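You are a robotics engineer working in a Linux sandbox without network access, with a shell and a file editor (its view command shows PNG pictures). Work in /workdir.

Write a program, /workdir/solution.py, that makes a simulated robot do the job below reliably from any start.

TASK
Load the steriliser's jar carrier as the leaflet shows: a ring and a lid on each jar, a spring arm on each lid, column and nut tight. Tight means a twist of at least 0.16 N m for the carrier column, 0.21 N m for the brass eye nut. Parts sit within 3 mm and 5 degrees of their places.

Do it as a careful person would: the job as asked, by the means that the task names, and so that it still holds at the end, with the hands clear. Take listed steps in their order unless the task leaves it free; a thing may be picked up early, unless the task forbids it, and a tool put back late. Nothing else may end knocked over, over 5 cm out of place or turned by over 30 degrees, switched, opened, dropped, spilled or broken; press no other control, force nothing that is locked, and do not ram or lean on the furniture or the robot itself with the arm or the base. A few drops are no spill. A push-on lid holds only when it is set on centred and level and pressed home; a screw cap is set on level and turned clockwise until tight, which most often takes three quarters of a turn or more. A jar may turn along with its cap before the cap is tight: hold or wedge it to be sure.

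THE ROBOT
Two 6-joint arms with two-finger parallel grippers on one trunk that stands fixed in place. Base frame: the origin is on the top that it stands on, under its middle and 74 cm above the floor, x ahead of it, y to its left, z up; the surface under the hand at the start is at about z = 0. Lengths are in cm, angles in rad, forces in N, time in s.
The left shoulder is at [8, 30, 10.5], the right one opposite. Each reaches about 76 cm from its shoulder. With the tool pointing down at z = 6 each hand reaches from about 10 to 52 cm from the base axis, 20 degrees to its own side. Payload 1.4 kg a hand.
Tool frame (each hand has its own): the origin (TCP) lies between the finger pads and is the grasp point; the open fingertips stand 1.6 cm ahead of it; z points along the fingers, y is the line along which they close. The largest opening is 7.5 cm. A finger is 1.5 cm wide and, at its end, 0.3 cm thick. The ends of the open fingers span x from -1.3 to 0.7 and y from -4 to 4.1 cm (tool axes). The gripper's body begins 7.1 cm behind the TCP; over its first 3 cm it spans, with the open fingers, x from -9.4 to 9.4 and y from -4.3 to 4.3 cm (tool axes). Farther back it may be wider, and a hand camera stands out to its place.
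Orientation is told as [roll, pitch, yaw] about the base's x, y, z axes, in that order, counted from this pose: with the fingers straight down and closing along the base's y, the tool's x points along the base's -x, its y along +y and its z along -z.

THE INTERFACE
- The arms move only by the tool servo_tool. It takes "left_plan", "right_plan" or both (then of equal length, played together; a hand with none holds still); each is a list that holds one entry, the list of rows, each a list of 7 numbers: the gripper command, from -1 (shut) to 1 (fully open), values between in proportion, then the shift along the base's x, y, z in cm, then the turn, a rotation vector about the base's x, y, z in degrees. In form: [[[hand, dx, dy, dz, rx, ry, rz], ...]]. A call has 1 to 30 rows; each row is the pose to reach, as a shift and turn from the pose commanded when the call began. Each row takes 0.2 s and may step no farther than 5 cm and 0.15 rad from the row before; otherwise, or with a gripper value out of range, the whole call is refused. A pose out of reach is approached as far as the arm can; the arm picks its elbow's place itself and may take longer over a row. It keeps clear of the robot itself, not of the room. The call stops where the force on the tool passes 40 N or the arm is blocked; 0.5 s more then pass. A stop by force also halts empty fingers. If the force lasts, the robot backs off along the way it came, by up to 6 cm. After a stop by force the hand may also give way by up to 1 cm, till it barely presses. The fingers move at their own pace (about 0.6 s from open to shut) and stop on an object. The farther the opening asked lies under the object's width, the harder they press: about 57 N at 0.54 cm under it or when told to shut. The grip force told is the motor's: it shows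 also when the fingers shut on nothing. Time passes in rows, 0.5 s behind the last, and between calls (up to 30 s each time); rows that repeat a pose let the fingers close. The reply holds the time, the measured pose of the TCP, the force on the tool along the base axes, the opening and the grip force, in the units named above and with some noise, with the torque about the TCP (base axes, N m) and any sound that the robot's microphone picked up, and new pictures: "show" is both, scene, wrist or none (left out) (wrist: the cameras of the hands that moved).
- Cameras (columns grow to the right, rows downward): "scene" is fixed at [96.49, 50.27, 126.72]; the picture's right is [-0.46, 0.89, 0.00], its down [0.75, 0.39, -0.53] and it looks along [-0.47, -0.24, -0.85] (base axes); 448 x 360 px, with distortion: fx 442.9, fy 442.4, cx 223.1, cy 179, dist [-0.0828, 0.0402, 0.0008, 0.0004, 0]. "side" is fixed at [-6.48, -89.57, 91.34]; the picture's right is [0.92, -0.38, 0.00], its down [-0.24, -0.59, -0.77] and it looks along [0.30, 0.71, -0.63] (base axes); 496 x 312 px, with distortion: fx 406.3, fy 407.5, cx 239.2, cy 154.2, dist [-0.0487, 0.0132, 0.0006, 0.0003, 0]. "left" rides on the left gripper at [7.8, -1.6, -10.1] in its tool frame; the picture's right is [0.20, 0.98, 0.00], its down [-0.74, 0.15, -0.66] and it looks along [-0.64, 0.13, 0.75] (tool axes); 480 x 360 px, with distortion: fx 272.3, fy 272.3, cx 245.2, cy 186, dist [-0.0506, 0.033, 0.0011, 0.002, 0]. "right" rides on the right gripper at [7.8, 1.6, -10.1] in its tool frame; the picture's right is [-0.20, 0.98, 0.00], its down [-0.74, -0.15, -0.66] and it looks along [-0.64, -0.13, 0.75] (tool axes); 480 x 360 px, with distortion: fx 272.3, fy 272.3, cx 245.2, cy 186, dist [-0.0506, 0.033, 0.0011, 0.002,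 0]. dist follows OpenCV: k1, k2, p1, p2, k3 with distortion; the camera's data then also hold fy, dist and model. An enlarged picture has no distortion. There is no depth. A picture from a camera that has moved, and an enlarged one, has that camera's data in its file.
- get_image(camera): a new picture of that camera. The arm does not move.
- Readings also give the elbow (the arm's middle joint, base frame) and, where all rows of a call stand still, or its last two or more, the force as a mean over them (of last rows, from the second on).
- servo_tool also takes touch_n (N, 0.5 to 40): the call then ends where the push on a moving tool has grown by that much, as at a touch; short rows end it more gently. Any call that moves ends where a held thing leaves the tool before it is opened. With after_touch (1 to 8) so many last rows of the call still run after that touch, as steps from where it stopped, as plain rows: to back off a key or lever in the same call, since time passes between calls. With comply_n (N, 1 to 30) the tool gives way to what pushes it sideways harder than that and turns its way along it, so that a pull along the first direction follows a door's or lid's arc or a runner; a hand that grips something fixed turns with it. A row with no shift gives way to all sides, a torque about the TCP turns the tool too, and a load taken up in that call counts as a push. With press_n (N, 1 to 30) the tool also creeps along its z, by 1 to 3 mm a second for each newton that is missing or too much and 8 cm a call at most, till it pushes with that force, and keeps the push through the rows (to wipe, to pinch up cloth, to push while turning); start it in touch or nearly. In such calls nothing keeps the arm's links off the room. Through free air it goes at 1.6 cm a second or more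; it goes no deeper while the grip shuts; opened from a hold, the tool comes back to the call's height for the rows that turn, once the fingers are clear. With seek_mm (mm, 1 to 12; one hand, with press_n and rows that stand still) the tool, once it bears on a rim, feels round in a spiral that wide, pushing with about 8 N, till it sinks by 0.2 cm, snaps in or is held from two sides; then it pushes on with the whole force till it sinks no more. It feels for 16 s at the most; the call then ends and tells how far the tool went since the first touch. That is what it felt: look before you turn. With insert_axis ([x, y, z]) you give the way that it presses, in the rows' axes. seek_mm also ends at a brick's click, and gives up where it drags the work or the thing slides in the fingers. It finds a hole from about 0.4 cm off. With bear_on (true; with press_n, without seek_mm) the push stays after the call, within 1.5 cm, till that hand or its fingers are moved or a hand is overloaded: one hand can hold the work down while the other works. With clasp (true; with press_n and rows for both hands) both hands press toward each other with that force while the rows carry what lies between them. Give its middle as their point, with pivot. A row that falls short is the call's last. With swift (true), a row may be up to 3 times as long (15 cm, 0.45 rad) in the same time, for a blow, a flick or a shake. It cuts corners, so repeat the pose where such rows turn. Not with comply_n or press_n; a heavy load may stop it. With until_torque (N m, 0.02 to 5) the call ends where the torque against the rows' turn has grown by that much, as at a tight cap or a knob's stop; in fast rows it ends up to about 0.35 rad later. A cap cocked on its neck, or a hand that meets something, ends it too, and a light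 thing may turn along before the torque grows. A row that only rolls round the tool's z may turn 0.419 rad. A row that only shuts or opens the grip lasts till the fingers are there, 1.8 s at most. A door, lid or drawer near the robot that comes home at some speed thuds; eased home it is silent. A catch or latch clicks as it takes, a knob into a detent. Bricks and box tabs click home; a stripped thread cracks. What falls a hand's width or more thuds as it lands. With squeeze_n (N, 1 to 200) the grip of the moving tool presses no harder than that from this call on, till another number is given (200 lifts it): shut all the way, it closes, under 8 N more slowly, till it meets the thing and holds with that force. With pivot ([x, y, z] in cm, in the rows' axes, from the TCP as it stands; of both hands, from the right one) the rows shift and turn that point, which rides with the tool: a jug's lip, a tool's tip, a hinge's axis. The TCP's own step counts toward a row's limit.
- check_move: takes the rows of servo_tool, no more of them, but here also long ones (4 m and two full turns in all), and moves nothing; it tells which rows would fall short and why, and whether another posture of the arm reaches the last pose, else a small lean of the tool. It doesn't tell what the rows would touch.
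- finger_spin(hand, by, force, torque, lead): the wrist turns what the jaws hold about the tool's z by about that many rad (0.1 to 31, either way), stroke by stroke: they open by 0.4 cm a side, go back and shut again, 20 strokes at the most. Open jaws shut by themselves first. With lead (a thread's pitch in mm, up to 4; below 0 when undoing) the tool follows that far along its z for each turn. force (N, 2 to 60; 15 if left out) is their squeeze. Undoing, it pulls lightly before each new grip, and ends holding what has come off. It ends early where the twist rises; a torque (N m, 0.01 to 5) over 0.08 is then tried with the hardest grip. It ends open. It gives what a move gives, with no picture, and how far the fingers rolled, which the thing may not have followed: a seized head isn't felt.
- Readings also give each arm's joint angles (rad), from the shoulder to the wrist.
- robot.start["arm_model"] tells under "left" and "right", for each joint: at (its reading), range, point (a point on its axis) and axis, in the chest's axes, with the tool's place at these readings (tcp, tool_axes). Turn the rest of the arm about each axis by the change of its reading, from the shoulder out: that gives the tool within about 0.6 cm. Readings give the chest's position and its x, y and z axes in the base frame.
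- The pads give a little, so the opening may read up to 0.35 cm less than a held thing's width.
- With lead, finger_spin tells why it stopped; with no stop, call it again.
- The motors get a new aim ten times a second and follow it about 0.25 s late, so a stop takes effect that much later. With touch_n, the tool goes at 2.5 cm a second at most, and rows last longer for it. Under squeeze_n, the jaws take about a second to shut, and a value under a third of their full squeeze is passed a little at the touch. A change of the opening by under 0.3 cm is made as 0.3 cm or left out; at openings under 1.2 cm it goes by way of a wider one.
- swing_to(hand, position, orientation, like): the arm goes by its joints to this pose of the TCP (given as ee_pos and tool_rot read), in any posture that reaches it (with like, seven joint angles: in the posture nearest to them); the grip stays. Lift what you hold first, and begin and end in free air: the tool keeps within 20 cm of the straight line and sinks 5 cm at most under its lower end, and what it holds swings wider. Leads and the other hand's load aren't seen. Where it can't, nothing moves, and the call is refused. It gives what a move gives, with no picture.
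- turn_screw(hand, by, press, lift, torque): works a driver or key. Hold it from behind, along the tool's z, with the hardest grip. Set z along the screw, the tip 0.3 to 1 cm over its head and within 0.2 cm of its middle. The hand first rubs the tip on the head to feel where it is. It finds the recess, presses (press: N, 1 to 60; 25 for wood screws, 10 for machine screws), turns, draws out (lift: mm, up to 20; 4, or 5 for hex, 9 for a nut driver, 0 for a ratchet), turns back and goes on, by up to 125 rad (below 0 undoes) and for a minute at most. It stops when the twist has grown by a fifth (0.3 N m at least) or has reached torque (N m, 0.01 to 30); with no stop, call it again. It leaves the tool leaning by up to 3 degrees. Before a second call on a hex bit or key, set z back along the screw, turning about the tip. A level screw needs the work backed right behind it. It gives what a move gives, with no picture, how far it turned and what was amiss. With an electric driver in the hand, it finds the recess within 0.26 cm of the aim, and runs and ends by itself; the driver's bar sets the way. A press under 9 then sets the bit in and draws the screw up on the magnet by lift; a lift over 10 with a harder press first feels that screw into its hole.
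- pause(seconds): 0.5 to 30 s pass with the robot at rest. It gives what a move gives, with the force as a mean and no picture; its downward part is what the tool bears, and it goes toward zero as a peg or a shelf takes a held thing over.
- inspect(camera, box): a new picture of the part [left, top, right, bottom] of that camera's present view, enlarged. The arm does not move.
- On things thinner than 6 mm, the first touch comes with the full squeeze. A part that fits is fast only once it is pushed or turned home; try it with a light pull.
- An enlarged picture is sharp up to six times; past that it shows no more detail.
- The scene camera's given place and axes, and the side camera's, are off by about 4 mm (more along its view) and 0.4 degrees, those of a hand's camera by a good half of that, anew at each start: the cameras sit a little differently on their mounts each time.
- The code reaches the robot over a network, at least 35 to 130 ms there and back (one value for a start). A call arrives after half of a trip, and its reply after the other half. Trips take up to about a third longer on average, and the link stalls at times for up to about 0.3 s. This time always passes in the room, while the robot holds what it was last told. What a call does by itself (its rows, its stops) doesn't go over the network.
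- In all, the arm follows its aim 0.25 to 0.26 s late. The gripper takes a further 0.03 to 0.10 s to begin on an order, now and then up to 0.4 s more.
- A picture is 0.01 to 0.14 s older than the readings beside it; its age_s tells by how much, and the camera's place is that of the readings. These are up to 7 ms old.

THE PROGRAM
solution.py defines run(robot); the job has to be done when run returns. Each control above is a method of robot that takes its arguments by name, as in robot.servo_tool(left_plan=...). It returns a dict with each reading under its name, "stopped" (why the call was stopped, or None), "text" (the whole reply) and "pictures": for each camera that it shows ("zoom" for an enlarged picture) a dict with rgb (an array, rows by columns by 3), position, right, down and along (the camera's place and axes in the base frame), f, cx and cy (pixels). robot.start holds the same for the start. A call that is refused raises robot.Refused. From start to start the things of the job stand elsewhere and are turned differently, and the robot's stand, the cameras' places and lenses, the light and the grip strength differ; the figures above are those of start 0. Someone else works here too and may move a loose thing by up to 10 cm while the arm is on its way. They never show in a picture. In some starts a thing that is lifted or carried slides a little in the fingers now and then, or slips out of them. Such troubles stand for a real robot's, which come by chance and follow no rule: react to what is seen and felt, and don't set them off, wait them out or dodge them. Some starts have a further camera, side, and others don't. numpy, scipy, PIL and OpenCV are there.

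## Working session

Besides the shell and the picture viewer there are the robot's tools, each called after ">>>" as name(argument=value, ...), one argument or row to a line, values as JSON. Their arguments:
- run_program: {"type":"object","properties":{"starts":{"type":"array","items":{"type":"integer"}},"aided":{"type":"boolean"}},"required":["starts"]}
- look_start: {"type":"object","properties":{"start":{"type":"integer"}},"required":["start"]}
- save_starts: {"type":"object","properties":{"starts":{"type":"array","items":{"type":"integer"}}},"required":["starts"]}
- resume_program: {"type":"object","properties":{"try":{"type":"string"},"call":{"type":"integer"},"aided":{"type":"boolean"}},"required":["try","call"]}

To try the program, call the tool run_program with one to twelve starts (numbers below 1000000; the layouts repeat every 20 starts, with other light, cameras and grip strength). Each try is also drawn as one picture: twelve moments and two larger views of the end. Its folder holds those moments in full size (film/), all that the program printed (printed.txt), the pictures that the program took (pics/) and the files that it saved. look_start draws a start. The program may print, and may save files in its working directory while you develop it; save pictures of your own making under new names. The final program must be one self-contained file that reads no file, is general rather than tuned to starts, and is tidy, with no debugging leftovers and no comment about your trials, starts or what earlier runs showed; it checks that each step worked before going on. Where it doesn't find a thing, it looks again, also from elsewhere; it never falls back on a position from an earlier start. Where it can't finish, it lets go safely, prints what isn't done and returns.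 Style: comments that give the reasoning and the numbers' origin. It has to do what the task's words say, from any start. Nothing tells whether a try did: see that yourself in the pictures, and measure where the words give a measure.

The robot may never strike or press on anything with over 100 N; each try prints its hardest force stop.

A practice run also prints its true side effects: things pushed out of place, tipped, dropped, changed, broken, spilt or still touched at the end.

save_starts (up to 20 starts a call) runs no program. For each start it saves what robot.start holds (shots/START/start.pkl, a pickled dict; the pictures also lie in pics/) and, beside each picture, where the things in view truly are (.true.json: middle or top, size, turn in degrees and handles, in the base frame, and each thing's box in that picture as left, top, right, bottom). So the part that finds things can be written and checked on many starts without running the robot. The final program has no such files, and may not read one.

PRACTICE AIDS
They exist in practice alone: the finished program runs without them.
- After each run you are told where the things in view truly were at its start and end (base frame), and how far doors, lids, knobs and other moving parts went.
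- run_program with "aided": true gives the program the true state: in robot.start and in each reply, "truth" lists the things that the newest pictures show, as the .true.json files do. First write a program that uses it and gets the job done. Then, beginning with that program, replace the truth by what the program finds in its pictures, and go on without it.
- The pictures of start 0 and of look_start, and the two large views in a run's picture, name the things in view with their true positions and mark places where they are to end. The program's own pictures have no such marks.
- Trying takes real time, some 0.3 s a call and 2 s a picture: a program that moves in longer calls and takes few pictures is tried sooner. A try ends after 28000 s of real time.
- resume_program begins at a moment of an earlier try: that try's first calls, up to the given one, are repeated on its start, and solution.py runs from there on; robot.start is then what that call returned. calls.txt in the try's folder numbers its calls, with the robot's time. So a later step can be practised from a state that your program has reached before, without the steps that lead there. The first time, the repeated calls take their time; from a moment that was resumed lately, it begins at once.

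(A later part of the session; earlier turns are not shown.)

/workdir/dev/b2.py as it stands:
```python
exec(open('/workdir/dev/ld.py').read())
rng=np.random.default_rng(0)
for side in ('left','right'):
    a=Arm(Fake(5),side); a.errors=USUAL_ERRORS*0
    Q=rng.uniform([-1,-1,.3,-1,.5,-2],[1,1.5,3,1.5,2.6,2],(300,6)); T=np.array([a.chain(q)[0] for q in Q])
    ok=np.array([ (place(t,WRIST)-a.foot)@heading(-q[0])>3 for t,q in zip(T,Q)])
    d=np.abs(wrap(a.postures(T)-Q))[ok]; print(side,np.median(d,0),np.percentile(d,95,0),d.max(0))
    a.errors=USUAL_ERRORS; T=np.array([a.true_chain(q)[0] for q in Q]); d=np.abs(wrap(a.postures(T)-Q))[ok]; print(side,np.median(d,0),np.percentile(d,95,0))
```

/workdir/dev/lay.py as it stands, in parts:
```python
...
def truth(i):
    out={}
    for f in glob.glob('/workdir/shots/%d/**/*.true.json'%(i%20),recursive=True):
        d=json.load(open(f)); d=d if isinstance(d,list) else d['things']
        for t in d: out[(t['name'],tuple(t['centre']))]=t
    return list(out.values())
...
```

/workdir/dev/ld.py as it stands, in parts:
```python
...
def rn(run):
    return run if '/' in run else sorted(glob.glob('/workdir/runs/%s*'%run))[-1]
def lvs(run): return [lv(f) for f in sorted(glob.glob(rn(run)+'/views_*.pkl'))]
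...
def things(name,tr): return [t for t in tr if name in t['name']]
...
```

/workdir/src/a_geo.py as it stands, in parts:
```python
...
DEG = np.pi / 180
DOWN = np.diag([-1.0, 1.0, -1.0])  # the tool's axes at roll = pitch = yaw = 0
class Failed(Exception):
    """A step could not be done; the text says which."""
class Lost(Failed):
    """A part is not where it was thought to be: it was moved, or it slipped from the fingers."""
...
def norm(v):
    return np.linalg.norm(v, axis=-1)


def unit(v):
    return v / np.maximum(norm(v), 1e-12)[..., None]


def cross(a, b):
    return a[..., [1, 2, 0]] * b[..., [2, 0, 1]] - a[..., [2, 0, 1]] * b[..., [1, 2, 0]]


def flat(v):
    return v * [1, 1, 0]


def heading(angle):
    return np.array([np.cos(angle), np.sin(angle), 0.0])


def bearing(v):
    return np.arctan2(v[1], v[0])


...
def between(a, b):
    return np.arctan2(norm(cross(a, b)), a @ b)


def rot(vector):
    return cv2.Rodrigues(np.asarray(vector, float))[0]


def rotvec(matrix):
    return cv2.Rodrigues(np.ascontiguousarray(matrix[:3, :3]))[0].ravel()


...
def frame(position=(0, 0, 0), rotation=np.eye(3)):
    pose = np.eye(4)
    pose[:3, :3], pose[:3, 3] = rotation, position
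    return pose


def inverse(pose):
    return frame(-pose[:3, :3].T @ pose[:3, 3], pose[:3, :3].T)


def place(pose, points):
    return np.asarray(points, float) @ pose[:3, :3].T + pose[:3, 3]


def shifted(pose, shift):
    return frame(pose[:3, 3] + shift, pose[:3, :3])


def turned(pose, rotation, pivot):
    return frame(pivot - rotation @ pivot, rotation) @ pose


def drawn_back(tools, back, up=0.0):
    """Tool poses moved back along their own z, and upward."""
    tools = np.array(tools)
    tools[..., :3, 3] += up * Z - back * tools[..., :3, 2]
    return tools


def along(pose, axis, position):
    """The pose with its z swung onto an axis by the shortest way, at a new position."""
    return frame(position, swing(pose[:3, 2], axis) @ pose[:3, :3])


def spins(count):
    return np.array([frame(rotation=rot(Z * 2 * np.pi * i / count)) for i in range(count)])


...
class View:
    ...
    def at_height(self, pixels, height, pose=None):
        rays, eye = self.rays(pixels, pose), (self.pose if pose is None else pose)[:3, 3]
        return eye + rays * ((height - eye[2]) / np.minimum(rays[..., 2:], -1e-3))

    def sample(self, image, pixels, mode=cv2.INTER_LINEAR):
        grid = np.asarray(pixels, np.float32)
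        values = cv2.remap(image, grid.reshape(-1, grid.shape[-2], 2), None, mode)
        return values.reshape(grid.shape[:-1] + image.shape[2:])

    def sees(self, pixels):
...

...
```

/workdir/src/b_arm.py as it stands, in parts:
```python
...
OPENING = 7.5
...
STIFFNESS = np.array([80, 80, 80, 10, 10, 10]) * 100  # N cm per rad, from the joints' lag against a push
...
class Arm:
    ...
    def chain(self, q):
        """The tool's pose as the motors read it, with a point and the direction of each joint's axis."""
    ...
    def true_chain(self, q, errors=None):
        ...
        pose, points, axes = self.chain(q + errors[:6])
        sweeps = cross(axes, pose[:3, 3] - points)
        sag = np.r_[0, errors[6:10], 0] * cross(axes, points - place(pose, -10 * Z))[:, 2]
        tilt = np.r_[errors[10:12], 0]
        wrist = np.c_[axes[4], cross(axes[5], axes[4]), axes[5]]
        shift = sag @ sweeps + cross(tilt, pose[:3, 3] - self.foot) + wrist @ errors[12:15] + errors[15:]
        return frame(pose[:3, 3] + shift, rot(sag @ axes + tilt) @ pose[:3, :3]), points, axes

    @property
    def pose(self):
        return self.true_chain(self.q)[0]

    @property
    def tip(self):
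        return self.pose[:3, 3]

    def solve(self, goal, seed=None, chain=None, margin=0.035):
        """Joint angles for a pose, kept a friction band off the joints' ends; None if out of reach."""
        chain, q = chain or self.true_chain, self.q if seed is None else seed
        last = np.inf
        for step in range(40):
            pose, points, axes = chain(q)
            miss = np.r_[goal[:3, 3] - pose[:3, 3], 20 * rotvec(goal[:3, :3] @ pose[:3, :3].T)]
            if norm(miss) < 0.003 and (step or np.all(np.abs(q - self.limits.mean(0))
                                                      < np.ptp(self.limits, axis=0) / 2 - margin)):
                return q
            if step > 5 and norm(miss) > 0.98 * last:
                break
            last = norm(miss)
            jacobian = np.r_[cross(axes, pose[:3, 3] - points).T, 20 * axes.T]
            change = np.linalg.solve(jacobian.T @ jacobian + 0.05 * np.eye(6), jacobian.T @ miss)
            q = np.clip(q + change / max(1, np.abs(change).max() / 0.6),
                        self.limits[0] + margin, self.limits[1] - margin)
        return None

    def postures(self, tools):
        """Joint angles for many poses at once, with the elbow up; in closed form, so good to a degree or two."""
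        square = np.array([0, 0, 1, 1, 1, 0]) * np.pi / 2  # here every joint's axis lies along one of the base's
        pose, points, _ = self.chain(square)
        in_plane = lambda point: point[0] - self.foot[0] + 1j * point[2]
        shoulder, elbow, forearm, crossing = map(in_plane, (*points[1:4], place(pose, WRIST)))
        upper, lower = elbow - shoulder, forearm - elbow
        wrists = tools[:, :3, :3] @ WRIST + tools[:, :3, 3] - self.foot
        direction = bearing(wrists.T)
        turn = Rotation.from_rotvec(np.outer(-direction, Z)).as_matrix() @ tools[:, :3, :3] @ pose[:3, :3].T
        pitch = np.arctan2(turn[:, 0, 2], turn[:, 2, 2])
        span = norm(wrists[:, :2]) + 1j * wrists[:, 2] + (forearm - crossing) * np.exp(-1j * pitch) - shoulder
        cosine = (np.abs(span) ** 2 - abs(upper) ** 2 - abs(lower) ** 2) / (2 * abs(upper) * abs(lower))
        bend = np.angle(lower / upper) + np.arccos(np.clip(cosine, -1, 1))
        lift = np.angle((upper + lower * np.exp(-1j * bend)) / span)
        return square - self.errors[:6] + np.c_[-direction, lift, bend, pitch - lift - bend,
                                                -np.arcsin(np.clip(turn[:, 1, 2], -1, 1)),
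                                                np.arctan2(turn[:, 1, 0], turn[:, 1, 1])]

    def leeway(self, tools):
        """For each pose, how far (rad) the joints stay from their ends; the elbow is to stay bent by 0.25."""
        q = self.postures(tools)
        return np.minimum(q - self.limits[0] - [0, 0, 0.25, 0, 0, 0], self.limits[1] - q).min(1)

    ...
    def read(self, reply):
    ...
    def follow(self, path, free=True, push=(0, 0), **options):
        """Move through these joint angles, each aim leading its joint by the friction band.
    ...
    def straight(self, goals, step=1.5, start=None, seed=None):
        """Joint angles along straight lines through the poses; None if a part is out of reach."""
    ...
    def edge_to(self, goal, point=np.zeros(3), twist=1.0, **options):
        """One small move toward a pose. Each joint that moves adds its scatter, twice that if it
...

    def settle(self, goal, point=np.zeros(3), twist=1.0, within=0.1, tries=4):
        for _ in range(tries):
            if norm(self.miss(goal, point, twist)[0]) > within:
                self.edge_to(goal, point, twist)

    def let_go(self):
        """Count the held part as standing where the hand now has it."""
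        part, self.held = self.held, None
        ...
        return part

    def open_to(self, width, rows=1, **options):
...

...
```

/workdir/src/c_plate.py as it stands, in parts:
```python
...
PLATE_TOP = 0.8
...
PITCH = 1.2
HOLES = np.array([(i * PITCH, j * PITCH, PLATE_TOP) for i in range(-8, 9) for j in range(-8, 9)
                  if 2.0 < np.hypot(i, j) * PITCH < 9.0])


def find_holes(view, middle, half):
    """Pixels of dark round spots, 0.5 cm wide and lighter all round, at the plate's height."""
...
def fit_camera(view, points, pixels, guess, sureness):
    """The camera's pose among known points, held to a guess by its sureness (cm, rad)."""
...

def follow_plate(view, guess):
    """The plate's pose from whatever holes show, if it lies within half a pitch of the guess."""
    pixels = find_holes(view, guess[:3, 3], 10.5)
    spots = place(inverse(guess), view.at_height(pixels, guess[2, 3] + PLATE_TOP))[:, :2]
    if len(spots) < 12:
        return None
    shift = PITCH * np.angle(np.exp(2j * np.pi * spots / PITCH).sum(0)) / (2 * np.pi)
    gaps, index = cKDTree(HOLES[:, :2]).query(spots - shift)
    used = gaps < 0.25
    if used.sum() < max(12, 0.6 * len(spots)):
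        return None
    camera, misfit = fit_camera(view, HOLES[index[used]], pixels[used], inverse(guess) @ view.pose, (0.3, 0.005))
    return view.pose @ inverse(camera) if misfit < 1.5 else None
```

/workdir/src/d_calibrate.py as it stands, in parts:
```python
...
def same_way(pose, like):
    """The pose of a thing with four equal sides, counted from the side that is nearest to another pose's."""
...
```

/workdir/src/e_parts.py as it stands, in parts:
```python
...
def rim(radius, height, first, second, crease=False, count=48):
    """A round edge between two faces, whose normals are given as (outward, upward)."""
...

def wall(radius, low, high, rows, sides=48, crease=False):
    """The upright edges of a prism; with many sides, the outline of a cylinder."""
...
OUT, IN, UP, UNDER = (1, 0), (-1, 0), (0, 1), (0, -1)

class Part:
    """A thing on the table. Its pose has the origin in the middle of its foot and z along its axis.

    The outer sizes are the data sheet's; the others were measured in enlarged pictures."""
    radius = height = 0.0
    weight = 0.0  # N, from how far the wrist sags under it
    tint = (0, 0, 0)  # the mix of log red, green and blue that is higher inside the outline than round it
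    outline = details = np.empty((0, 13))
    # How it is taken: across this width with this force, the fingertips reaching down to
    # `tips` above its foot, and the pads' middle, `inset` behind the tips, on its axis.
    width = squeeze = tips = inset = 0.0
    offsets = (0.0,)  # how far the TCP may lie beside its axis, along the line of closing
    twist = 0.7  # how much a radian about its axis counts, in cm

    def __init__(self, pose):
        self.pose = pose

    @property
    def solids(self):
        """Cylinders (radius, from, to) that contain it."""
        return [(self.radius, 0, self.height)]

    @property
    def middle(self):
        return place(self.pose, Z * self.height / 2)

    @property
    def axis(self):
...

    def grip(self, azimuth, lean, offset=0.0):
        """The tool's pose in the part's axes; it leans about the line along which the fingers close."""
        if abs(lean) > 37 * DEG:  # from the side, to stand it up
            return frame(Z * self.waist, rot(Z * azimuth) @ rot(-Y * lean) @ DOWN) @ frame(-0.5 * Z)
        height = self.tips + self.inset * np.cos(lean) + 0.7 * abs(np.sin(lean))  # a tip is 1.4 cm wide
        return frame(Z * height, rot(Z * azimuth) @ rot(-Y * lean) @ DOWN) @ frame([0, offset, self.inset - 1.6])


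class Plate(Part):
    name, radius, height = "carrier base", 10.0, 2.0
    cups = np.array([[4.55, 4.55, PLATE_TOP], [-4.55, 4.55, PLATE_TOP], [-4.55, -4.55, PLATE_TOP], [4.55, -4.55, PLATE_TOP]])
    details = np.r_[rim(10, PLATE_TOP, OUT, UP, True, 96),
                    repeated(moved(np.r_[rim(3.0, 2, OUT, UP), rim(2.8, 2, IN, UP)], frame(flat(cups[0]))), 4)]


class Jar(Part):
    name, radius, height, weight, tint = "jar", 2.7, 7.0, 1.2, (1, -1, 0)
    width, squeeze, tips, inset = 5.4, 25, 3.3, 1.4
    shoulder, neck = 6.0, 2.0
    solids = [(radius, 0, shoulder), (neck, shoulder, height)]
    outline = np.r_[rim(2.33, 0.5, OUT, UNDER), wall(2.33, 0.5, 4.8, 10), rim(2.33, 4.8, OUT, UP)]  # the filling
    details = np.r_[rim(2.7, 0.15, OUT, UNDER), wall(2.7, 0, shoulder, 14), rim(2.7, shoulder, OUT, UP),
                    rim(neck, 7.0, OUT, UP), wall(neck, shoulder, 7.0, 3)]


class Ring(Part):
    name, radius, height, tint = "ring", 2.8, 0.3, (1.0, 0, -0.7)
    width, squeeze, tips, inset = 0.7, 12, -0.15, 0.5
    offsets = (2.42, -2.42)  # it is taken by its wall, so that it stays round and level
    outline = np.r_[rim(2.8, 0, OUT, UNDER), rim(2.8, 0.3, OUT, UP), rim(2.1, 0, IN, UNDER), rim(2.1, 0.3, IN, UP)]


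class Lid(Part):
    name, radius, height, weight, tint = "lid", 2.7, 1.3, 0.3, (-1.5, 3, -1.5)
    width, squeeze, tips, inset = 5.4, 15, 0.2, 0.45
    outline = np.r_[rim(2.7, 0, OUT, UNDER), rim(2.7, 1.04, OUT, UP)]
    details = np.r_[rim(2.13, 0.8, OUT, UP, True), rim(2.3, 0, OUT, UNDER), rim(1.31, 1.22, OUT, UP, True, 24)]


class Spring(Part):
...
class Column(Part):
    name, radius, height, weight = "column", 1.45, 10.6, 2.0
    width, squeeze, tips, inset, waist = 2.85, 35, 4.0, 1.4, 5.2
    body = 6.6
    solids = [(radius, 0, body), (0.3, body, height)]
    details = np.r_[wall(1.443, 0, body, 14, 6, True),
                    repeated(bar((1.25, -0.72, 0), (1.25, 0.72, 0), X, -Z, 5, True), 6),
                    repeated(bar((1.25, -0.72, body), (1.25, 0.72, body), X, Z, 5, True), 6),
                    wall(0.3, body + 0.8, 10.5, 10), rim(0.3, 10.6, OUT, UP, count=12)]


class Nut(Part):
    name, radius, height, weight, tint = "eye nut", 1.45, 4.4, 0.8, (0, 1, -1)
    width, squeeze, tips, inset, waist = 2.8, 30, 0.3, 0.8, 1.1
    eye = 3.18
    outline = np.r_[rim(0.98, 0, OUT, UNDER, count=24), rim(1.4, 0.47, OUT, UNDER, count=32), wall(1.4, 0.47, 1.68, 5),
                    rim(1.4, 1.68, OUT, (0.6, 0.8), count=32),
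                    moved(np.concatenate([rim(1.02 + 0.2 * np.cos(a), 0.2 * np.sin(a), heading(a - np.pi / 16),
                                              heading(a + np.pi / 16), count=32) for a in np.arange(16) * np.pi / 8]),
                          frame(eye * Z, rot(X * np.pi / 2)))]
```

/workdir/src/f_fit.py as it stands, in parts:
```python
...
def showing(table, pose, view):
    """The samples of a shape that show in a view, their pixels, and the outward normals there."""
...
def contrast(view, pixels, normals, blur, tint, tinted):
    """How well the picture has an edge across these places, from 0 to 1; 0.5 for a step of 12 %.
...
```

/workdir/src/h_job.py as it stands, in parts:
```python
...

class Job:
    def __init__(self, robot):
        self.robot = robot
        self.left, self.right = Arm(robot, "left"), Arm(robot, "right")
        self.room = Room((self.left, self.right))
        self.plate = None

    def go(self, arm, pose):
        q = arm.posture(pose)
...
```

```bash
cd /workdir; python3 - <<'E'
s=open('src/b_arm.py').read()
s=s.replace("pose, points, _ = self.chain(square)","pose, points, axes = self.chain(square)")
old=s[s.index("        return square - self.errors[:6] + np.c_"):s.index("    def leeway")]
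new='''        turns = np.c_[direction, lift, bend, pitch - lift - bend,
                      -np.arcsin(np.clip(turn[:, 1, 2], -1, 1)), np.arctan2(turn[:, 1, 0], turn[:, 1, 1])]
        return square - self.errors[:6] + turns * np.sum(axes * [Z, Y, Y, Y, X, Z], 1).round()

'''
s=s.replace(old,new)
open('src/b_arm.py','w').write(s)
E
python3 dev/b2.py | tail -2
python3 - <<'E'
s=open('/workdir/src/e_parts.py').read()
old=s[s.index("class Part:"):s.index("    def __init__(self, pose):")]
new='''class Part:
    """A thing on the table. Its pose has the origin in the middle of its foot and z along its axis.

    The sizes were measured in enlarged pictures."""
    name, radius, height = "", 0.0, 0.0
    weight = 0.0  # N, from how far the wrist sags under it
    tint = (0, 0, 0)  # the mix of log red, green and blue that is higher inside the outline than round it
    outline = details = np.empty((0, 13))
    sure = 0.22  # its edges agree at least this well with a picture of it, and half as well with bare ground
    # How it is taken: across this width with this force, the fingertips reaching down to
    # `tips` above its foot, and the pads' middle, `inset` behind the tips, on its axis.
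    width = squeeze = tips = inset = 0.0
    spare = 2.2  # how much wider the fingers open
    offsets = (0.0,)  # how far the TCP lies beside its axis, along the line of closing
    waist = None  # where it is taken if it lies on its side
    totter = 0.0  # from this tilt it rights itself when it is stood up: well under its tipping angle
    twist = 0.7  # how much a radian about its axis counts, in cm

'''
s=s.replace(old,new)
old=s[s.index("    def grip(self, azimuth"):s.index("class Plate(Part):")]
new='''    @property
    def lies(self):
        return self.axis[2] < 0.7

    def grips(self):
        """The ways to take it: what speaks against each, and the tool's pose in the part's axes.

        The tool leans about the line along which the fingers close, so that they still meet it squarely."""
        tool = lambda height, azimuth, lean: frame(Z * height, rot(Z * azimuth) @ rot(-Y * lean * DEG) @ DOWN)
        if not self.lies:
            # A fingertip is 1.4 cm wide, so its corner dips by 0.7 cm times the sine of the lean.
            return [(lean / 25 + (lean / 40) ** 2,
                     tool(self.tips + self.inset * np.cos(lean * DEG) + 0.7 * np.sin(lean * DEG), azimuth * DEG, lean)
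                     @ frame([0, offset, self.inset - 1.6]))
                    for lean in range(0, 51, 10) for azimuth in range(0, 360, 15) for offset in self.offsets]
        if self.waist is None:
            return []
        down = bearing(-Z @ self.pose[:3, :3])
        return [(abs(roll) / 30, tool(self.waist, down + roll * DEG + np.pi * (sign < 0), sign * lean) @ frame(-0.7 * Z))
                for lean in (40, 45, 50, 55, 60, 75, 90, 105, 120) for sign in (1, -1) for roll in (0, 12, -12, 24, -24)]


'''
s=s.replace(old,new)
s=s.replace("""    width, squeeze, tips, inset = 5.4, 25, 3.3, 1.4
""","""    width, squeeze, tips, inset, waist, totter = 5.4, 25, 3.3, 1.4, 4.6, 5 * DEG
""")
s=s.replace("""    width, squeeze, tips, inset = 0.7, 12, -0.15, 0.5
""","""    width, squeeze, tips, inset, spare, sure = 0.7, 12, -0.15, 0.5, 1.3, 0.45
""")
s=s.replace("""    width, squeeze, tips, inset, waist = 2.8, 30, 0.3, 0.8, 1.1
""","""    width, squeeze, tips, inset, waist, totter = 2.8, 30, 0.35, 0.8, 1.25, 12 * DEG
    tight = 0.21
""")
s=s.replace("""    width, squeeze, tips, inset, waist = 2.85, 35, 4.0, 1.4, 5.2
""","""    width, squeeze, tips, inset, waist = 2.85, 35, 4.0, 1.4, 5.2
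    tight = 0.16
""")
s=s.replace("class Lid(Part):",'''class Rails(Part):
    """The two bars on which a ring lies ready. The fingertips may brush them, so they count a little lower."""
    radius, height = 3.6, 0.55


class Lid(Part):''')
s=s.replace("class Nut(Part):",'''class Stud(Part):
    """The top of the column's stud, which still shows when the carrier is loaded."""
    name, radius, height, sure = "column's stud", 0.3, 1.4, 0.1
    details = np.r_[wall(radius, 0, height, 10), rim(radius, height, OUT, UP, count=16)]


class Nut(Part):''')
s+='''

class Seat:
    """A part's place on the plate: where its foot belongs, and how much higher it rests if it misses."""

    def __init__(self, plate, kind, spot, rim_height, under=None):
        self.plate, self.kind, self.spot, self.rim, self.under = plate, kind, np.array(spot), rim_height, under
        self.part = None

    @property
    def pose(self):
        """Level, with x toward a cup, and centred on the neck or stud that it goes on."""
        pose = self.plate.pose @ frame(self.spot, rot(Z * np.pi / 4))
        middle = pose[:3, 3] if self.under is None else place(self.under.pose, 0.8 * self.under.height * Z)
        return along(pose, Z, flat(middle) + Z * pose[2, 3])

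    def poses(self, grip):
        """The poses in which a part that is held with this grip may be put on."""
        if self.kind is Ring:
            return np.array([self.hooked(grip, direction * DEG) for direction in range(0, 360, 15)])
        return self.pose @ spins(4 if self.kind is Spring else 24)

    def hooked(self, grip, direction, gap=0.3, above=0.2):
        """A ring's pose with its free side dipped round the jar's neck, `gap` off it.

        The inner finger does not fit between ring and neck and has to stay `above` the mouth.
        At 15 degrees the free side then hangs just over the shoulder."""
        pinch = unit(flat(place(grip, 1.1 * Z)))
        ring = frame(rotation=rot(Z * direction) @ rot(-Y * 15 * DEG) @ rot(-Z * bearing(pinch)))
        free_side = flat(place(ring, -Ring.hole * pinch + Z * Ring.height / 2))
        lowest = place(ring @ grip, list(itertools.product((-0.7, 0.7), (-0.7, 0.7), [1.6])))[:, 2].min()
        return shifted(ring, self.pose[:3, 3] - heading(direction) * (Jar.neck + gap) - free_side
                       + Z * (self.rim + above - lowest))
'''
s=s.replace("    offsets = (2.42, -2.42)","    hole = 2.1\n    offsets = (2.42, -2.42)")
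open('/workdir/src/e_parts.py','w').write(s)
E
cat > src/g_room.py <<'E'


# ---------------------------------------------------------------- getting about

MAT_TOP = 0.8
TALLEST = 8.5  # a jar that stands askew on a mat
# The hand behind the fingers as balls (x, y, z, radius) in the tool's axes: its body, the camera
# of either hand with its bracket, and the wrist's motors.
HAND = np.array([[x, y, -8.2, 1.6] for x in (-7.8, -4.4, -0.9) for y in (-2.8, 0, 2.8)]
                + [[7.8, -1.6, -10.3, 1.9], [7.8, 1.6, -10.3, 1.9], [3.5, 0, -11, 1.8]]
                + [[-4.4, 0, -12, 3.3], [-4.4, 0, -16.7, 3.8], [-8.4, 0, -16.7, 3.8]])
# One finger likewise, y counted from its inner face, in rows from the tip to the root of the fin.
FINGER_BALLS = np.array([[x, radius, z, radius] for z, fin, radius, count in
                         ((1.4, -0.5, 0.2, 2), (0.5, -1.2, 0.3, 3), (-0.6, -2.0, 0.4, 3), (-2.0, -3.0, 0.55, 4),
                          (-3.6, -4.3, 0.8, 4), (-5.2, -6.4, 1.05, 4), (-6.8, -8.4, 1.25, 4))
                         for x in np.linspace(fin, 0.7 - radius, count)])


def hand_balls(width):
    one = FINGER_BALLS + [0, min(width, OPENING) / 2, 0, 0]
    return np.r_[HAND, one, one * [1, -1, 1, 1]]


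class Ground:
    """The table from above, in cells of 0.5 cm: the mats, tall things (leaflet, cloth), and clear ground."""
    step = 0.5
    points = np.stack(np.broadcast_arrays(np.arange(-10, 72, step)[:, None], np.arange(-50, 88, step), 0.0), -1)

    def __init__(self, mats, tall, clear):
        self.to_mat, self.to_tall, self.to_clear = map(self.distances, (mats, tall, clear))

    def distances(self, region):
        """For each cell the distance to a region, counted below zero inside it."""
        outside = lambda mask: np.minimum(cv2.distanceTransform(mask.astype(np.uint8), cv2.DIST_L2, 5), 200)
        return self.step * (outside(~region) - outside(region))

    def at(self, field, points):
        cells = ((points[..., :2] - self.points[0, 0, :2]) / self.step).round().astype(int)
        cells = np.clip(cells, 0, np.array(field.shape) - 1)
        return field[cells[..., 0], cells[..., 1]]

    def height(self, points):
        return MAT_TOP * (self.at(self.to_mat, points) < 0)

    def distance(self, points):
        beside, above = self.at(self.to_mat, points), points[..., 2] - MAT_TOP
        to_mat = np.hypot(np.maximum(beside, 0), np.maximum(above, 0)) + np.minimum(np.maximum(beside, above), 0)
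        return np.minimum(points[..., 2], to_mat)


class Room:
    """What is known to stand on the table, and ways for the arms that keep clear of it."""

    def __init__(self, arms):
        self.arms, self.parts = arms, []
        self.ground = None  # while there is no map, or a part is missing from it, anything may stand anywhere

    def clearance(self, arm, poses, balls, skip=None, arms=True):
        """For each pose of an arm's tool, the least gap between these balls and anything else."""
        points = np.einsum("pij,bj->pbi", np.array(poses)[:, :3], np.c_[balls[:, :3], np.ones(len(balls))])
        gaps = [norm(points[..., :2]) - 5]  # the robot's pole
        if self.ground is None:
            gaps.append(points[..., 2] - TALLEST)
        else:
            # Tall things are mapped with all that they hide, so they are shunned but forbid nothing.
            to_tall = self.ground.at(self.ground.to_tall, points) - balls[:, 3]
            gaps += [self.ground.distance(points), np.maximum(to_tall, 0.9 + 0.06 * np.maximum(to_tall, -9)) + balls[:, 3]]
        low, high = points.min((0, 1)), points.max((0, 1))
        gaps += [part.distance(points) for part in self.parts
                 if part is not skip and norm(part.middle - np.clip(part.middle, low, high)) < part.radius + 10]
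        for other in self.arms:
            # The robot's own guard stops an arm well before it meets the other one.
            gaps.append(norm(points - other.foot - Z * np.clip(points[..., 2:], 0, 11)) - (5.5 if other is arm else 12))
            if arms and other is not arm:
                pose, joints, _ = other.true_chain(other.q)
                line = np.r_[joints[1:], [pose[:3, 3]]]
                gaps.append(cKDTree(np.linspace(line[:-1], line[1:], 5).reshape(-1, 3)).query(points)[0] - 12)
        return (np.min(gaps, 0) - balls[:, 3]).min(1)

    def awkwardness(self, arm, tools, part, width, rise=2.5):
        """What speaks against taking or leaving a part at each of these tool poses; infinite if it can't be done."""
        leeway = np.min([arm.leeway(drawn_back(tools, *way)) for way in ((0, 0), (3, 0.5), (0, rise))], 0)
        costs, reached = np.full(len(tools), np.inf), leeway > 0.06
        if reached.any():
            balls, tools = hand_balls(width), tools[reached]
            tips = balls[:, 2] > -1  # these are meant to come close to the ground
            hand = np.minimum(*(self.clearance(arm, drawn_back(tools, back), balls[~tips], part, False) for back in (0, 3)))
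            fingers = self.clearance(arm, tools, balls[tips], part, False)
            cost = (np.maximum(2 - hand, 0) ** 2 + 2 * np.maximum(0.8 - fingers, 0) ** 2
                    + 4 * np.maximum(0.35 - leeway[reached], 0))
            costs[reached] = np.where((hand > 0.3) & (fingers > -0.25), cost, np.inf)
        return costs

    @staticmethod
    def raised(arm, q, height, reach):
        """Joint angles with the TCP this high and within this reach, leaning outward as far as it takes."""
        pose = arm.true_chain(q)[0]
        outward = flat(pose[:3, 3] - arm.foot)
        least = max(norm(outward) - reach, 0)
        if pose[2, 3] >= height and not least:
            return q
        for lean, inward in sorted(itertools.product(range(0, 36, 5), (0, 2, 4, 7, 10)), key=lambda c: c[0] + 2 * c[1]):
            goal = frame(pose[:3, 3] + Z * max(height - pose[2, 3], 0) - unit(outward) * (least + inward),
                         rot(cross(unit(outward), Z) * lean * DEG) @ pose[:3, :3])
            found = arm.solve(goal, q) if arm.leeway(goal[None])[0] > 0 else None
            if found is not None:
                return found
        return None

    def route(self, arm, goal):
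        """Joint angles along the lowest way to a posture that leaves 2 cm to everything, else the roomiest way."""
        balls = hand_balls(arm.width)
        if arm.held:
            balls = np.r_[balls, np.c_[place(arm.hold, arm.held.hull), np.full(len(arm.held.hull), 0.2)]]
        best = -np.inf, None, False
        for reach, height in itertools.product((99, 34), (0, 7, 10, 13, 16, 19, 22)):
            ways = [(height, 99)] + [(height, reach)] * (reach < 99)
            stops = [arm.q, *(self.raised(arm, arm.q, *way) for way in ways),
                     *(self.raised(arm, goal, *way) for way in ways[::-1]), goal]
            if any(q is None for q in stops):
                continue
            path = [a + (b - a) * share for a, b in zip(stops, stops[1:]) if np.any(a != b)
                    for share in np.linspace(0, 1, int(np.abs(b - a) @ [12, 10, 8, 5, 4, 4]) + 2)[1:]] or [goal]
            poses = np.array([arm.true_chain(q)[0] for q in [arm.q] + path])
            gaps = self.clearance(arm, poses, balls, arm.held)
            # Next to either end the way needs no more room than that end has.
            ends = np.minimum(*(gaps[end] + 0.3 * norm(poses[:, :3, 3] - poses[end, :3, 3]) for end in (0, -1)))
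            spare = (gaps - np.minimum(2.0, ends)).min()
            if spare > best[0] + 0.1:
                best = spare, path, np.all(gaps > np.minimum(0.3, ends - 0.3))
            if spare > -0.15:
                break
        return best[1] if best[2] else None

    def travel(self, arm, goal):
        """Go to these joint angles; tells whether there was a way."""
        for _ in range(3):
            path = self.route(arm, goal)
            if path is None:
                return False
            arm.follow(path)
            if np.abs(arm.q - goal).max() < 0.12:
                return True
        return False
E
```

```text
right [0. 0. 0. 0. 0. 0.] [0. 0. 0. 0. 0. 0.] [3.14 1.24 0.41 2.36 1.03 3.14]
right [0.   0.01 0.   0.01 0.   0.  ] [0.02 0.02 0.02 0.02 0.01 0.02]
```

```bash
cd /workdir; cat > src/k_job.py <<'E'


# ---------------------------------------------------------------- the job

# Where to aim next (cm) when a part has come down on the rim; a stud catches within about 1 mm.
FEELERS = [np.zeros(3)] * 2 + [size * heading(angle * DEG) for size, angles in
                               ((0.1, (0, 180, 90, 270)), (0.17, (45, 225, 135, 315))) for angle in angles]
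WRIST_STIFFNESS = STIFFNESS[5] / 100  # N m per rad


class Job(Scout):
    """Loads the carrier in the leaflet's order. The plate lies out of the right arm's reach,
    so the left hand puts everything on, and the right one brings what is too far for it."""

    # -- planning

    def best_goal(self, arm, part, grip, goals, rise):
        """Of the poses that goals(grip) offers for a part, the least awkward one, with its cost."""
        poses, costs = goals(grip)
        costs = costs + self.room.awkwardness(arm, poses @ grip, part, part.width + 1.2, rise)
        return (costs.min(), poses[costs.argmin()]) if len(poses) else (np.inf, None)

    def best_grip(self, arm, part, goals, rise=2.5):
        """The grip with which an arm can best take a part to one of the goals, with its cost."""
        best = np.inf, None
        if not part.grips():
            return best
        costs, grips = map(np.array, zip(*part.grips()))
        costs = costs + self.room.awkwardness(arm, part.pose @ grips, part, part.width + part.spare)
        for i in np.argsort(costs):
            if costs[i] >= best[0] - 0.2:
                break
            cost = costs[i] + self.best_goal(arm, part, grips[i], goals, rise)[0]
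            best = (cost, grips[i]) if cost < best[0] else best
        return best

    def spots(self, arm, part, size):
        """Clear, level places for a part that suit both this arm and the left one, with their costs."""
        ground = self.room.ground
        points = ground.points[::3, ::3].reshape(-1, 3)
        points = points + np.outer(ground.height(points), Z)
        gaps = np.min([-ground.at(ground.to_clear, points), np.abs(ground.at(ground.to_mat, points))]
                      + [other.distance(points + 0.5 * Z) - 1.5 for other in self.room.parts if other is not part], 0)
        own, left = (norm(flat(points - each.foot)) for each in (arm, self.left))
        costs = (np.maximum(left - 32, 0) / 5 + np.maximum(own - 38, 0) / 6 + np.maximum(22 - own, 0) / 4
                 + norm(points - part.middle) / 40 + np.maximum(size + 4 - gaps, 0) / 4)
        chosen = []
        for i in np.argsort(costs):
            if gaps[i] > size + 1 and left[i] < 46 and all(norm(points[i] - points[j]) > 4 for j in chosen):
                chosen.append(i)
                if len(chosen) == 14:
                    break
        return points[chosen], costs[chosen]

    def standing_goals(self, arm, part):
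        points, costs = self.spots(arm, part, part.radius)
        totter = part.totter if part.lies else 0.0
        poses = np.array([frame(point + Z * part.base * np.sin(totter)) @ spin for point in points for spin in spins(24)])

        def goals(grip):
            # Whatever tilt the part makes good by itself keeps the hand that much farther from the table.
            tilt = frame(rotation=rot(unit(cross(grip[:3, 2], -Z)) * totter))
            return poses.reshape(-1, 4, 4) @ tilt, np.repeat(costs, 24)
        return goals

    def lying_goals(self, arm, part):
        """Ways to lay a part down again so that one of the hands can then stand it up."""
        points, costs = self.spots(arm, part, part.height / 2)
        level = along(part.pose, unit(flat(part.axis)), part.radius * Z - unit(flat(part.axis)) * part.height / 2)
        poses = np.array([frame(point) @ spin @ level for point in points for spin in spins(24)]).reshape(-1, 4, 4)
        grips = [grip for cost, grip in part.grips() if cost == 0 and 0.62 < -grip[2, 2] < 0.73]  # 45 to 50 degrees
        then = np.min([self.room.awkwardness(each, poses @ grip, part, part.width + part.spare)
                       for each in self.arms for grip in grips], 0)
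        good = np.isfinite(then)
        return lambda grip: (poses[good], (np.repeat(costs, 24) + 2 * then)[good])

    # -- taking and leaving

    def take(self, arm, part, grip):
        """Take a part with this grip. Tells False if, seen from near by, it lies so that another is called for."""
        self.make_way(arm)
        arm.open_to(part.width + part.spare)
        planned = part.pose
        # A fit may spin a part about its axis, which is nothing to the fingers.
        tool = lambda back: drawn_back(along(planned, part.axis, part.pose[:3, 3]) @ grip, back)
        self.go(arm, *(tool(back) for back in (6, 4.5, 3)))
        self.examine(arm, part)
        if not np.isfinite(self.room.awkwardness(arm, tool(0)[None], part, part.width + part.spare)[0]):
            return False
        arm.line(tool(2), step=1)
        arm.settle(tool(2), within=0.2)
        self.observe(arm, part, 0.2, 0.04)
        arm.line(tool(0.5), step=0.5, free=False)
        arm.edge_to(tool(0), free=False)
        arm.settle(tool(0), tries=2, free=False)
        arm.open_to(0, 3, squeeze_n=part.squeeze)
        if abs(arm.width - part.width) > min(0.6, 0.45 * part.width):
            self.withdraw(arm, part.width + part.spare)
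            raise Lost(part)
        # Closing has drawn the part into the middle between the fingers.
        hold = inverse(arm.pose) @ part.pose
        arm.held, arm.hold = part, shifted(hold, Y * (inverse(grip)[1, 3] - hold[1, 3]))
        arm.line(shifted(arm.pose, 2.3 * Z), step=0.6)
        self.observe_held(arm)
        return True

    def withdraw(self, arm, width):
        """Open, and leave along the fingers; where that is too high for the arm, partly to the side."""
        arm.follow([arm.q], free=False)
        arm.open_to(width, 3)
        for back, aside in ((4, 0), (3, 0), (2, 3), (2, -3), (1, 3), (1, -3)):
            lifted = drawn_back(arm.pose, back, 0.5)
            path = arm.straight([lifted, lifted @ frame(-aside * X)], 0.8)
            if path is not None:
                arm.follow(path, free=False)
                return

    def release(self, arm):
        part = arm.let_go()
        self.withdraw(arm, part.width + min(part.spare - 0.5, 1.4))
        return part

    def set_down(self, arm, goals):
        part = arm.held
        cost, goal = self.best_goal(arm, part, inverse(arm.hold), goals, 2.5)
        if not np.isfinite(cost):
            raise Failed(f"there is no place to set the {part.name} down")
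        tool = lambda height: shifted(goal, Z * height) @ inverse(arm.hold)
        self.go(arm, tool(2.4), tool(1.5))
        self.observe_held(arm)
        arm.line(tool(0.7), step=0.5)
        arm.edge_to(tool(0.3), twist=2.0)
        arm.line(tool(-0.1), step=0.15, free=False, push=(0, 1))
        self.release(arm)
        if not part.lies:
            part.pose = along(part.pose, Z, flat(goal[:3, 3]) + Z * self.room.ground.height(goal[:3, 3]))
        self.examine(arm, part)

    def bring(self, part):
        """Stand a part where the left hand can take it well, or lay it so that it can be stood up."""
        for make_goals in (self.standing_goals, self.lying_goals)[:1 + part.lies]:
            options = [(arm, make_goals(arm, part)) for arm in self.arms]
            (cost, grip), arm, goals = min(((self.best_grip(arm, part, goals), arm, goals) for arm, goals in options),
                                           key=lambda option: option[0][0])
            if np.isfinite(cost):
                if self.take(arm, part, grip):
                    self.set_down(arm, goals)
                return True
        return False

    # -- putting on

    def line_up(self, arm, seat):
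        """Hold the part just over its seat and look at both, until neither turns out to be elsewhere."""
        height = 1.4 if seat.kind is Ring else seat.rim + 1.2
        aside = frame(-1.6 * X * (seat.kind is Nut))  # straight over the stud, the nut would hide it
        near = lambda grip, poses: (poses, norm(poses[:, :3, 0] - (arm.pose @ arm.hold)[:3, 0])
                                    * (norm(flat(arm.tip - seat.pose[:3, 3])) < 4))
        for _ in range(4):
            cost, goal = self.best_goal(arm, arm.held, inverse(arm.hold), lambda grip: near(grip, seat.poses(grip)), height)
            if not np.isfinite(cost):
                return False
            tool, before = shifted(goal, Z * height) @ inverse(arm.hold) @ aside, (seat.pose, arm.hold)
            if norm(tool[:3, 3] - arm.tip) > 1 or norm(rotvec(tool @ inverse(arm.pose))) > 0.15:
                self.go(arm, shifted(tool, 0.6 * Z), tool)
            arm.line(tool, step=0.4)
            self.observe_plate(arm)
            self.observe_held(arm)
            if seat.under is not None:
                self.observe_loaded(arm, seat.under)
            if all(norm(a[:3, 3] - b[:3, 3]) < 0.6 and between(a[:3, 2], b[:3, 2]) < 0.1
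                   for a, b in zip(before, (seat.pose, arm.hold))):
                return True
        return False

    def lower(self, arm, seat):
        """Lower the held part into its seat. It creeps, since the joints stick and slip by a millimetre or two."""
        part = arm.held
        for feeler in FEELERS:
            if not self.line_up(arm, seat):
                return False
            held, foot = arm.pose @ arm.hold, arm.hold[:3, 3]
            home = same_way(seat.pose, held) if seat.kind is Spring else along(held, Z, seat.pose[:3, 3])
            tool = lambda height: shifted(home, feeler + Z * height) @ inverse(arm.hold)
            height = lambda: place(arm.pose, foot)[2] - home[2, 3]
            for above in (1.0, 0.7, 0.4, 0.2, 0.05)[seat.kind is not Nut:]:
                arm.edge_to(tool(seat.rim + above), foot, part.twist, free=above > 0.3)
            arm.edge_to(tool(seat.rim - 0.5), foot, part.twist, free=False, push=(0, 1))
            if height() < seat.rim - 0.15:
                arm.line(shifted(arm.pose, Z * (part.thread - 0.05 - height())), step=0.25, free=False, push=(0, 1.5))
                if height() < part.thread + min(0.35, seat.rim / 2):
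                    return True
            arm.line(shifted(arm.pose, Z * (seat.rim + 1.2 - height())), step=0.4, free=False)
        return False

    def hook(self, arm, seat):
        """Dip the ring's free side round the neck and draw it against it, which centres it for its short fall."""
        if not self.line_up(arm, seat):
            return False
        grip = inverse(arm.hold)
        pinch = unit(flat(place(grip, 1.1 * Z)))
        direction = bearing((arm.pose @ arm.hold)[:3, :3] @ pinch)
        for gap, above in ((0.3, 1.1), (0.3, 0.7), (0.2, 0.4), (0.1, 0.25), (-0.05, 0.2)):
            arm.edge_to(seat.hooked(grip, direction, gap, above) @ grip, place(arm.hold, -Ring.hole * pinch), 1.5,
                        free=gap > 0.15)
        return True

    # -- screwing

    def stroke(self, arm, part, grip):
        """The longest clockwise turn, up to 170 degrees, that the hand can make with this grip, as poses
        in the plate's axes. It begins with the way back to its start."""
        here = along(arm.pose @ inverse(grip), Z, flat(self.plate.pose[:3, 3]) + Z * part.pose[2, 3])
        tools = np.array([here @ frame(rotation=rot(Z * angle * DEG)) @ grip for angle in range(250, -251, -10)])
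        # The wrist's last joint cannot pass its ends, so a pose counts only if no jump leads to it.
        roll = arm.postures(tools)[:, 5]
        good = (arm.leeway(tools) > 0.15) & (np.abs(np.unwrap(roll) - np.unwrap(roll)[25] + roll[25] - roll) < 1)
        good &= self.room.clearance(arm, tools, hand_balls(part.width + 1.6), part) > 0.2
        runs = [list(run) for ok, run in itertools.groupby(range(len(tools)), lambda i: good[i]) if ok]
        run = min(runs, key=lambda run: np.abs(np.array(run) - 25).min(), default=[])
        if len(run) < 5:
            raise Failed(f"the hand has no room to turn the {part.name}")
        run = run[max(len(run) - 18, 0) // 2:][:18]
        return tools[25:run[0]:-1 if run[0] < 25 else 1], tools[run]

    def screw(self, arm):
        """Turn the part that sits on its thread clockwise, stroke by stroke, until it is tight."""
        grip, part = inverse(arm.hold), arm.let_go()
        part.pose = along(part.pose, Z, flat(self.plate.pose[:3, 3]) + Z * part.pose[2, 3])
        seated = False
        for _ in range(20):
            arm.follow([arm.q], free=False)
            arm.open_to(part.width + 1.6, 2)
            back, tools = self.stroke(arm, part, grip)
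            arm.line(*back, tools[0], step=2.6)
            before = self.plate.pose[:3, 3]
            self.observe_plate(arm)
            tools = np.array([shifted(tool, flat(self.plate.pose[:3, 3] - before)) for tool in tools])
            arm.settle(tools[0], within=0.08)
            # At 15 N the fingers slip at 0.27 N m, at 30 N at twice that, which spares the thread.
            arm.open_to(0, 3, squeeze_n=30 if seated else 15)
            if abs(arm.width - part.width) > 0.5:
                self.withdraw(arm, part.width + 1.6)
                raise Lost(part)
            if seated and self.tighten(arm, part):
                self.withdraw(arm, part.width + 1.6)
                return
            if not seated:
                seated = self.run_down(arm, tools)
                part.pose = shifted(part.pose, -0.04 * Z)  # the threads' pitch is 1 mm
            else:
                seated = False
        raise Failed(f"the {part.name} did not come tight")

    @staticmethod
    def run_down(arm, tools):
        """One stroke; tells whether the part has met its seat. Running freely it takes under 0.1 N m."""
        for piece in np.array_split(tools[1:], 4):
            arm.line(*piece, step=2.6, free=False)
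            if arm.torque[2] > 0.16:
                return True
        return False

    def tighten(self, arm, part):
        """Lead the wrist by just the angle that gives twice the twist asked for, till the part follows no more.

        The hand bears down meanwhile, so that the plate does not turn along."""
        push, middle = 10, self.plate.pose[:3, 3]
        arm.follow([arm.q] * 3, free=False, push=(0, push))
        start, lead, firm = arm.pose, 2.2 * part.tight / WRIST_STIFFNESS, 0
        for _ in range(14):
            angle = rotvec(arm.pose @ inverse(start))[2] - lead
            arm.line(turned(start, rot(Z * angle), middle), step=0.3, free=False, push=(push, push))
            firm += arm.torque[2] > 1.6 * part.tight
            if firm == 2:
                return True
        return False

    # -- the steps

    def sits(self, arm, seat, part):
        """Look whether a part sits in its seat; if so, it goes with the plate from now on."""
        self.observe_plate(arm)
        home = same_way(seat.pose, part.pose) if seat.kind is Spring else along(part.pose, Z, seat.pose[:3, 3])
        part.pose = home
        self.examine(arm, part)
        off = part.middle - place(home, Z * part.height / 2)
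        turn = rotvec(part.pose @ inverse(home)) * [1, 1, seat.kind is Spring]
        if norm(flat(off)) > 0.3 or abs(off[2]) > 0.35 or norm(turn) > 5 * DEG:
            return False
        part.pose = along(part.pose, Z, flat(part.pose[:3, 3]) + Z * home[2, 3])
        seat.part = part
        self.loaded.append(part)
        return True

    def attempt(self, seat):
        """One go at filling a seat, or at getting a part to where it can be taken for it."""
        arm = self.left
        parts = sorted(self.loose(seat.kind), key=lambda part: norm(flat(part.middle - arm.foot)))
        goals = lambda grip: (seat.poses(grip), 0.0)
        for part in parts:
            cost, grip = (np.inf, None) if part.lies else self.best_grip(arm, part, goals, seat.rim + 1.2)
            if cost < 5:
                break
        else:
            if any(self.bring(part) for part in parts):
                return
            raise Failed(f"no hand can get the {seat.kind.name} to its place")
        if not self.take(arm, part, grip):
            return
        if not (self.hook if seat.kind is Ring else self.lower)(arm, seat):
            self.set_down(arm, self.standing_goals(arm, part))
            return
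        if part.thread:
            self.screw(arm)
        else:
            self.release(arm)
        self.sits(arm, seat, part)

    def fill(self, seat):
        for _ in range(10):
            try:
                self.attempt(seat)
            except Lost as lost:
                print(lost)
                self.search(lost.part)
            if seat.part is not None:
                return seat.part
        raise Failed(f"the {seat.kind.name} could not be put on")

    def load(self):
        """The heights are the parts' own, stacked: plate, jar's shoulder, ring, lid, spring's hub."""
        plate = self.plate
        shoulder = PLATE_TOP + Jar.shoulder
        lid_top = shoulder + Ring.height + Lid.height
        stud_top = PLATE_TOP + Column.height
        column = self.fill(Seat(plate, Column, PLATE_TOP * Z, Plate.height - PLATE_TOP))
        # The far cups come first: the hand leans in from the arm's side.
        cups = sorted(Plate.cups, key=lambda cup: -norm(flat(place(plate.pose, cup) - self.left.foot)))
        jars = [self.fill(Seat(plate, Jar, cup, Plate.height - PLATE_TOP)) for cup in cups]
        for kind, height in ((Ring, shoulder), (Lid, shoulder + Ring.height)):
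            for cup, jar in zip(cups, jars):
                self.fill(Seat(plate, kind, flat(cup) + Z * height, PLATE_TOP + Jar.height - height, jar))
        self.fill(Seat(plate, Spring, Z * lid_top, stud_top - lid_top))
        self.fill(Seat(plate, Nut, Z * (lid_top + Spring.height), stud_top - lid_top - Spring.height))
E
python3 - <<'E'
s=open('/workdir/src/e_parts.py').read()
s=s.replace("""    twist = 0.7  # how much""","""    base = 0.0  # the radius of what it then stands on
    thread = tight = 0.0  # how far over its seat its thread takes hold, and the twist (N m) that is asked for
    twist = 0.7  # how much""")
s=s.replace("    tight = 0.21\n","    base, thread, tight = 0.98, 0.3, 0.21\n").replace("    tight = 0.16\n","    thread, tight = 0.3, 0.16\n")
s=s.replace("waist, totter = 5.4, 25, 3.3, 1.4, 4.6, 5 * DEG","waist = 5.4, 25, 3.3, 1.4, 4.6")
open('/workdir/src/e_parts.py','w').write(s)
s=open('/workdir/src/b_arm.py').read()
s=s.replace("within=0.1, tries=4):","within=0.1, tries=4, **options):").replace("self.edge_to(goal, point, twist)","self.edge_to(goal, point, twist, **options)")
open('/workdir/src/b_arm.py','w').write(s)
s=open('/workdir/src/c_plate.py').read()
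old=s[s.index("def follow_plate"):]
open('/workdir/src/c_plate.py','w').write(s.replace(old,'').rstrip()+'\n')
s=open('/workdir/src/f_fit.py').read()
s+='''

def agreement(kind, pose, views, blur=1.2):
    """How well a part's edges, at this pose as it is, agree with the views (0 to 1)."""
    table, strengths = np.r_[kind.outline, kind.details], []
    for view in views:
        index, _, pixels, normals = showing(table, pose, view)
        if len(index) >= 8:
            strengths.append(contrast(view, pixels[:, None], normals[:, None], blur, kind.tint,
                                      index[:, None] < len(kind.outline)).ravel())
    return float(np.concatenate(strengths).mean()) if strengths else 0.0


def follow_plate(view, guess, reach):
    """The plate's pose from a calibrated view, if it lies within this reach of a guess, however much is on it.

    The holes give it but for whole steps of their grid; the rims of plate and cups settle these."""
    pixels = find_holes(view, guess[:3, 3], Plate.radius + reach)
    if len(pixels) < 10:
        return None
    spots = place(inverse(guess), view.at_height(pixels, guess[2, 3] + PLATE_TOP))[:, :2] @ [1, 1j] / PITCH
    angles = np.arange(-45, 45, 0.25) * DEG
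    cells = np.exp(-1j * angles)[:, None] * spots
    cells = np.stack([cells.real, cells.imag], -1)
    phases = np.exp(2j * np.pi * cells).sum(1)
    best = np.argmax(np.abs(phases).sum(1) - 3 * np.abs(angles))
    shift = np.angle(phases[best]) / (2 * np.pi)
    cells = cells[best] - shift
    on_grid = norm(cells - cells.round()) < 0.2
    if on_grid.sum() < 10:
        return None
    pixels, cells, found = pixels[on_grid], cells[on_grid].round(), []
    steps = int(reach / PITCH) + 1
    for middle in itertools.product(range(-steps, steps + 1), repeat=2):
        inside = np.abs(norm(cells - middle) * PITCH - 5.5) < 3.5
        if inside.sum() >= max(10, 0.75 * len(cells)):
            pose = guess @ frame(rotation=rot(Z * angles[best])) @ frame([*(shift + middle) * PITCH, 0])
            found.append((agreement(Plate, pose, [view], 2.0), pose, middle, inside))
    if not found:
        return None
    _, pose, middle, inside = max(found, key=lambda each: each[0])
    holes = np.c_[(cells - middle) * PITCH, np.full(len(cells), PLATE_TOP)]
    camera, misfit = fit_camera(view, holes[inside], pixels[inside], inverse(pose) @ view.pose, (0.3, 0.005))
    pose = view.pose @ inverse(camera)
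    return pose if misfit < 1.5 and agreement(Plate, pose, [view]) > Plate.sure else None
'''
open('/workdir/src/f_fit.py','w').write(s)
s=open('/workdir/src/c_plate.py').read()
s=s.replace('''HOLES = np.array([(i * PITCH, j * PITCH, PLATE_TOP) for i in range(-8, 9) for j in range(-8, 9)
                  if 2.0 < np.hypot(i, j) * PITCH < 9.0])
''','')
open('/workdir/src/c_plate.py','w').write(s)
E
cat > dev/b5.py <<'E'
exec(open('/workdir/dev/ld.py').read())
exec(open('/workdir/dev/st.py').read())
for run in sys.argv[1:]:
    job,T=state(run); vs=[v for v in lvs(run) if v.tag=='survey']
    P=Ground.points+0.4*Z; cols=[];sh=[]
    for v in vs:
        u=v.pixels(P); c=v.sample(v.rgb,u).astype(float); s=v.sees(u)&((P-v.pose[:3,3])@v.pose[:3,2]>0); c[~s]=np.nan; cols.append(c)
    m=np.nan_to_num(np.nanmedian(cols,0)).astype(np.uint8); cv2.imwrite('/workdir/v/top_%s.png'%run[-2:],m[::-1,::-1,::-1])
E
cat > dev/st.py <<'E'
class Dummy: pass
def state(run,k=-1):
    f=sorted(glob.glob(rn(run)+'/state_*.pkl'))[k]
    class U(pickle.Unpickler):
        def persistent_load(s,n): return globals().get(n,Dummy)
    job,start,n,T=U(open(f,'rb')).load(); job.start=start
    tr={}
    T=truth(int(rn(run).split('start')[-1])) if 0 else T
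    return job,T
def true_frame(job,T):
    b=things('base',T)[0]; P=frame([*b['centre'][:2],0],rot(Z*b['yaw']*DEG))
    return same_way(job.plate.pose,P)@inverse(P)
E
sed -i 's/^class Job:/class Scout:/' src/h_job.py; git init -q . 2>/dev/null; python3 -W ignore dev/b5.py 030_start20 030_start21 030_start23 030_start26 && python3 dev/mont.py v/m.png 2 2.6 v/top_20.png v/top_21.png v/top_23.png v/top_26.png
```

```text
(no output)
```

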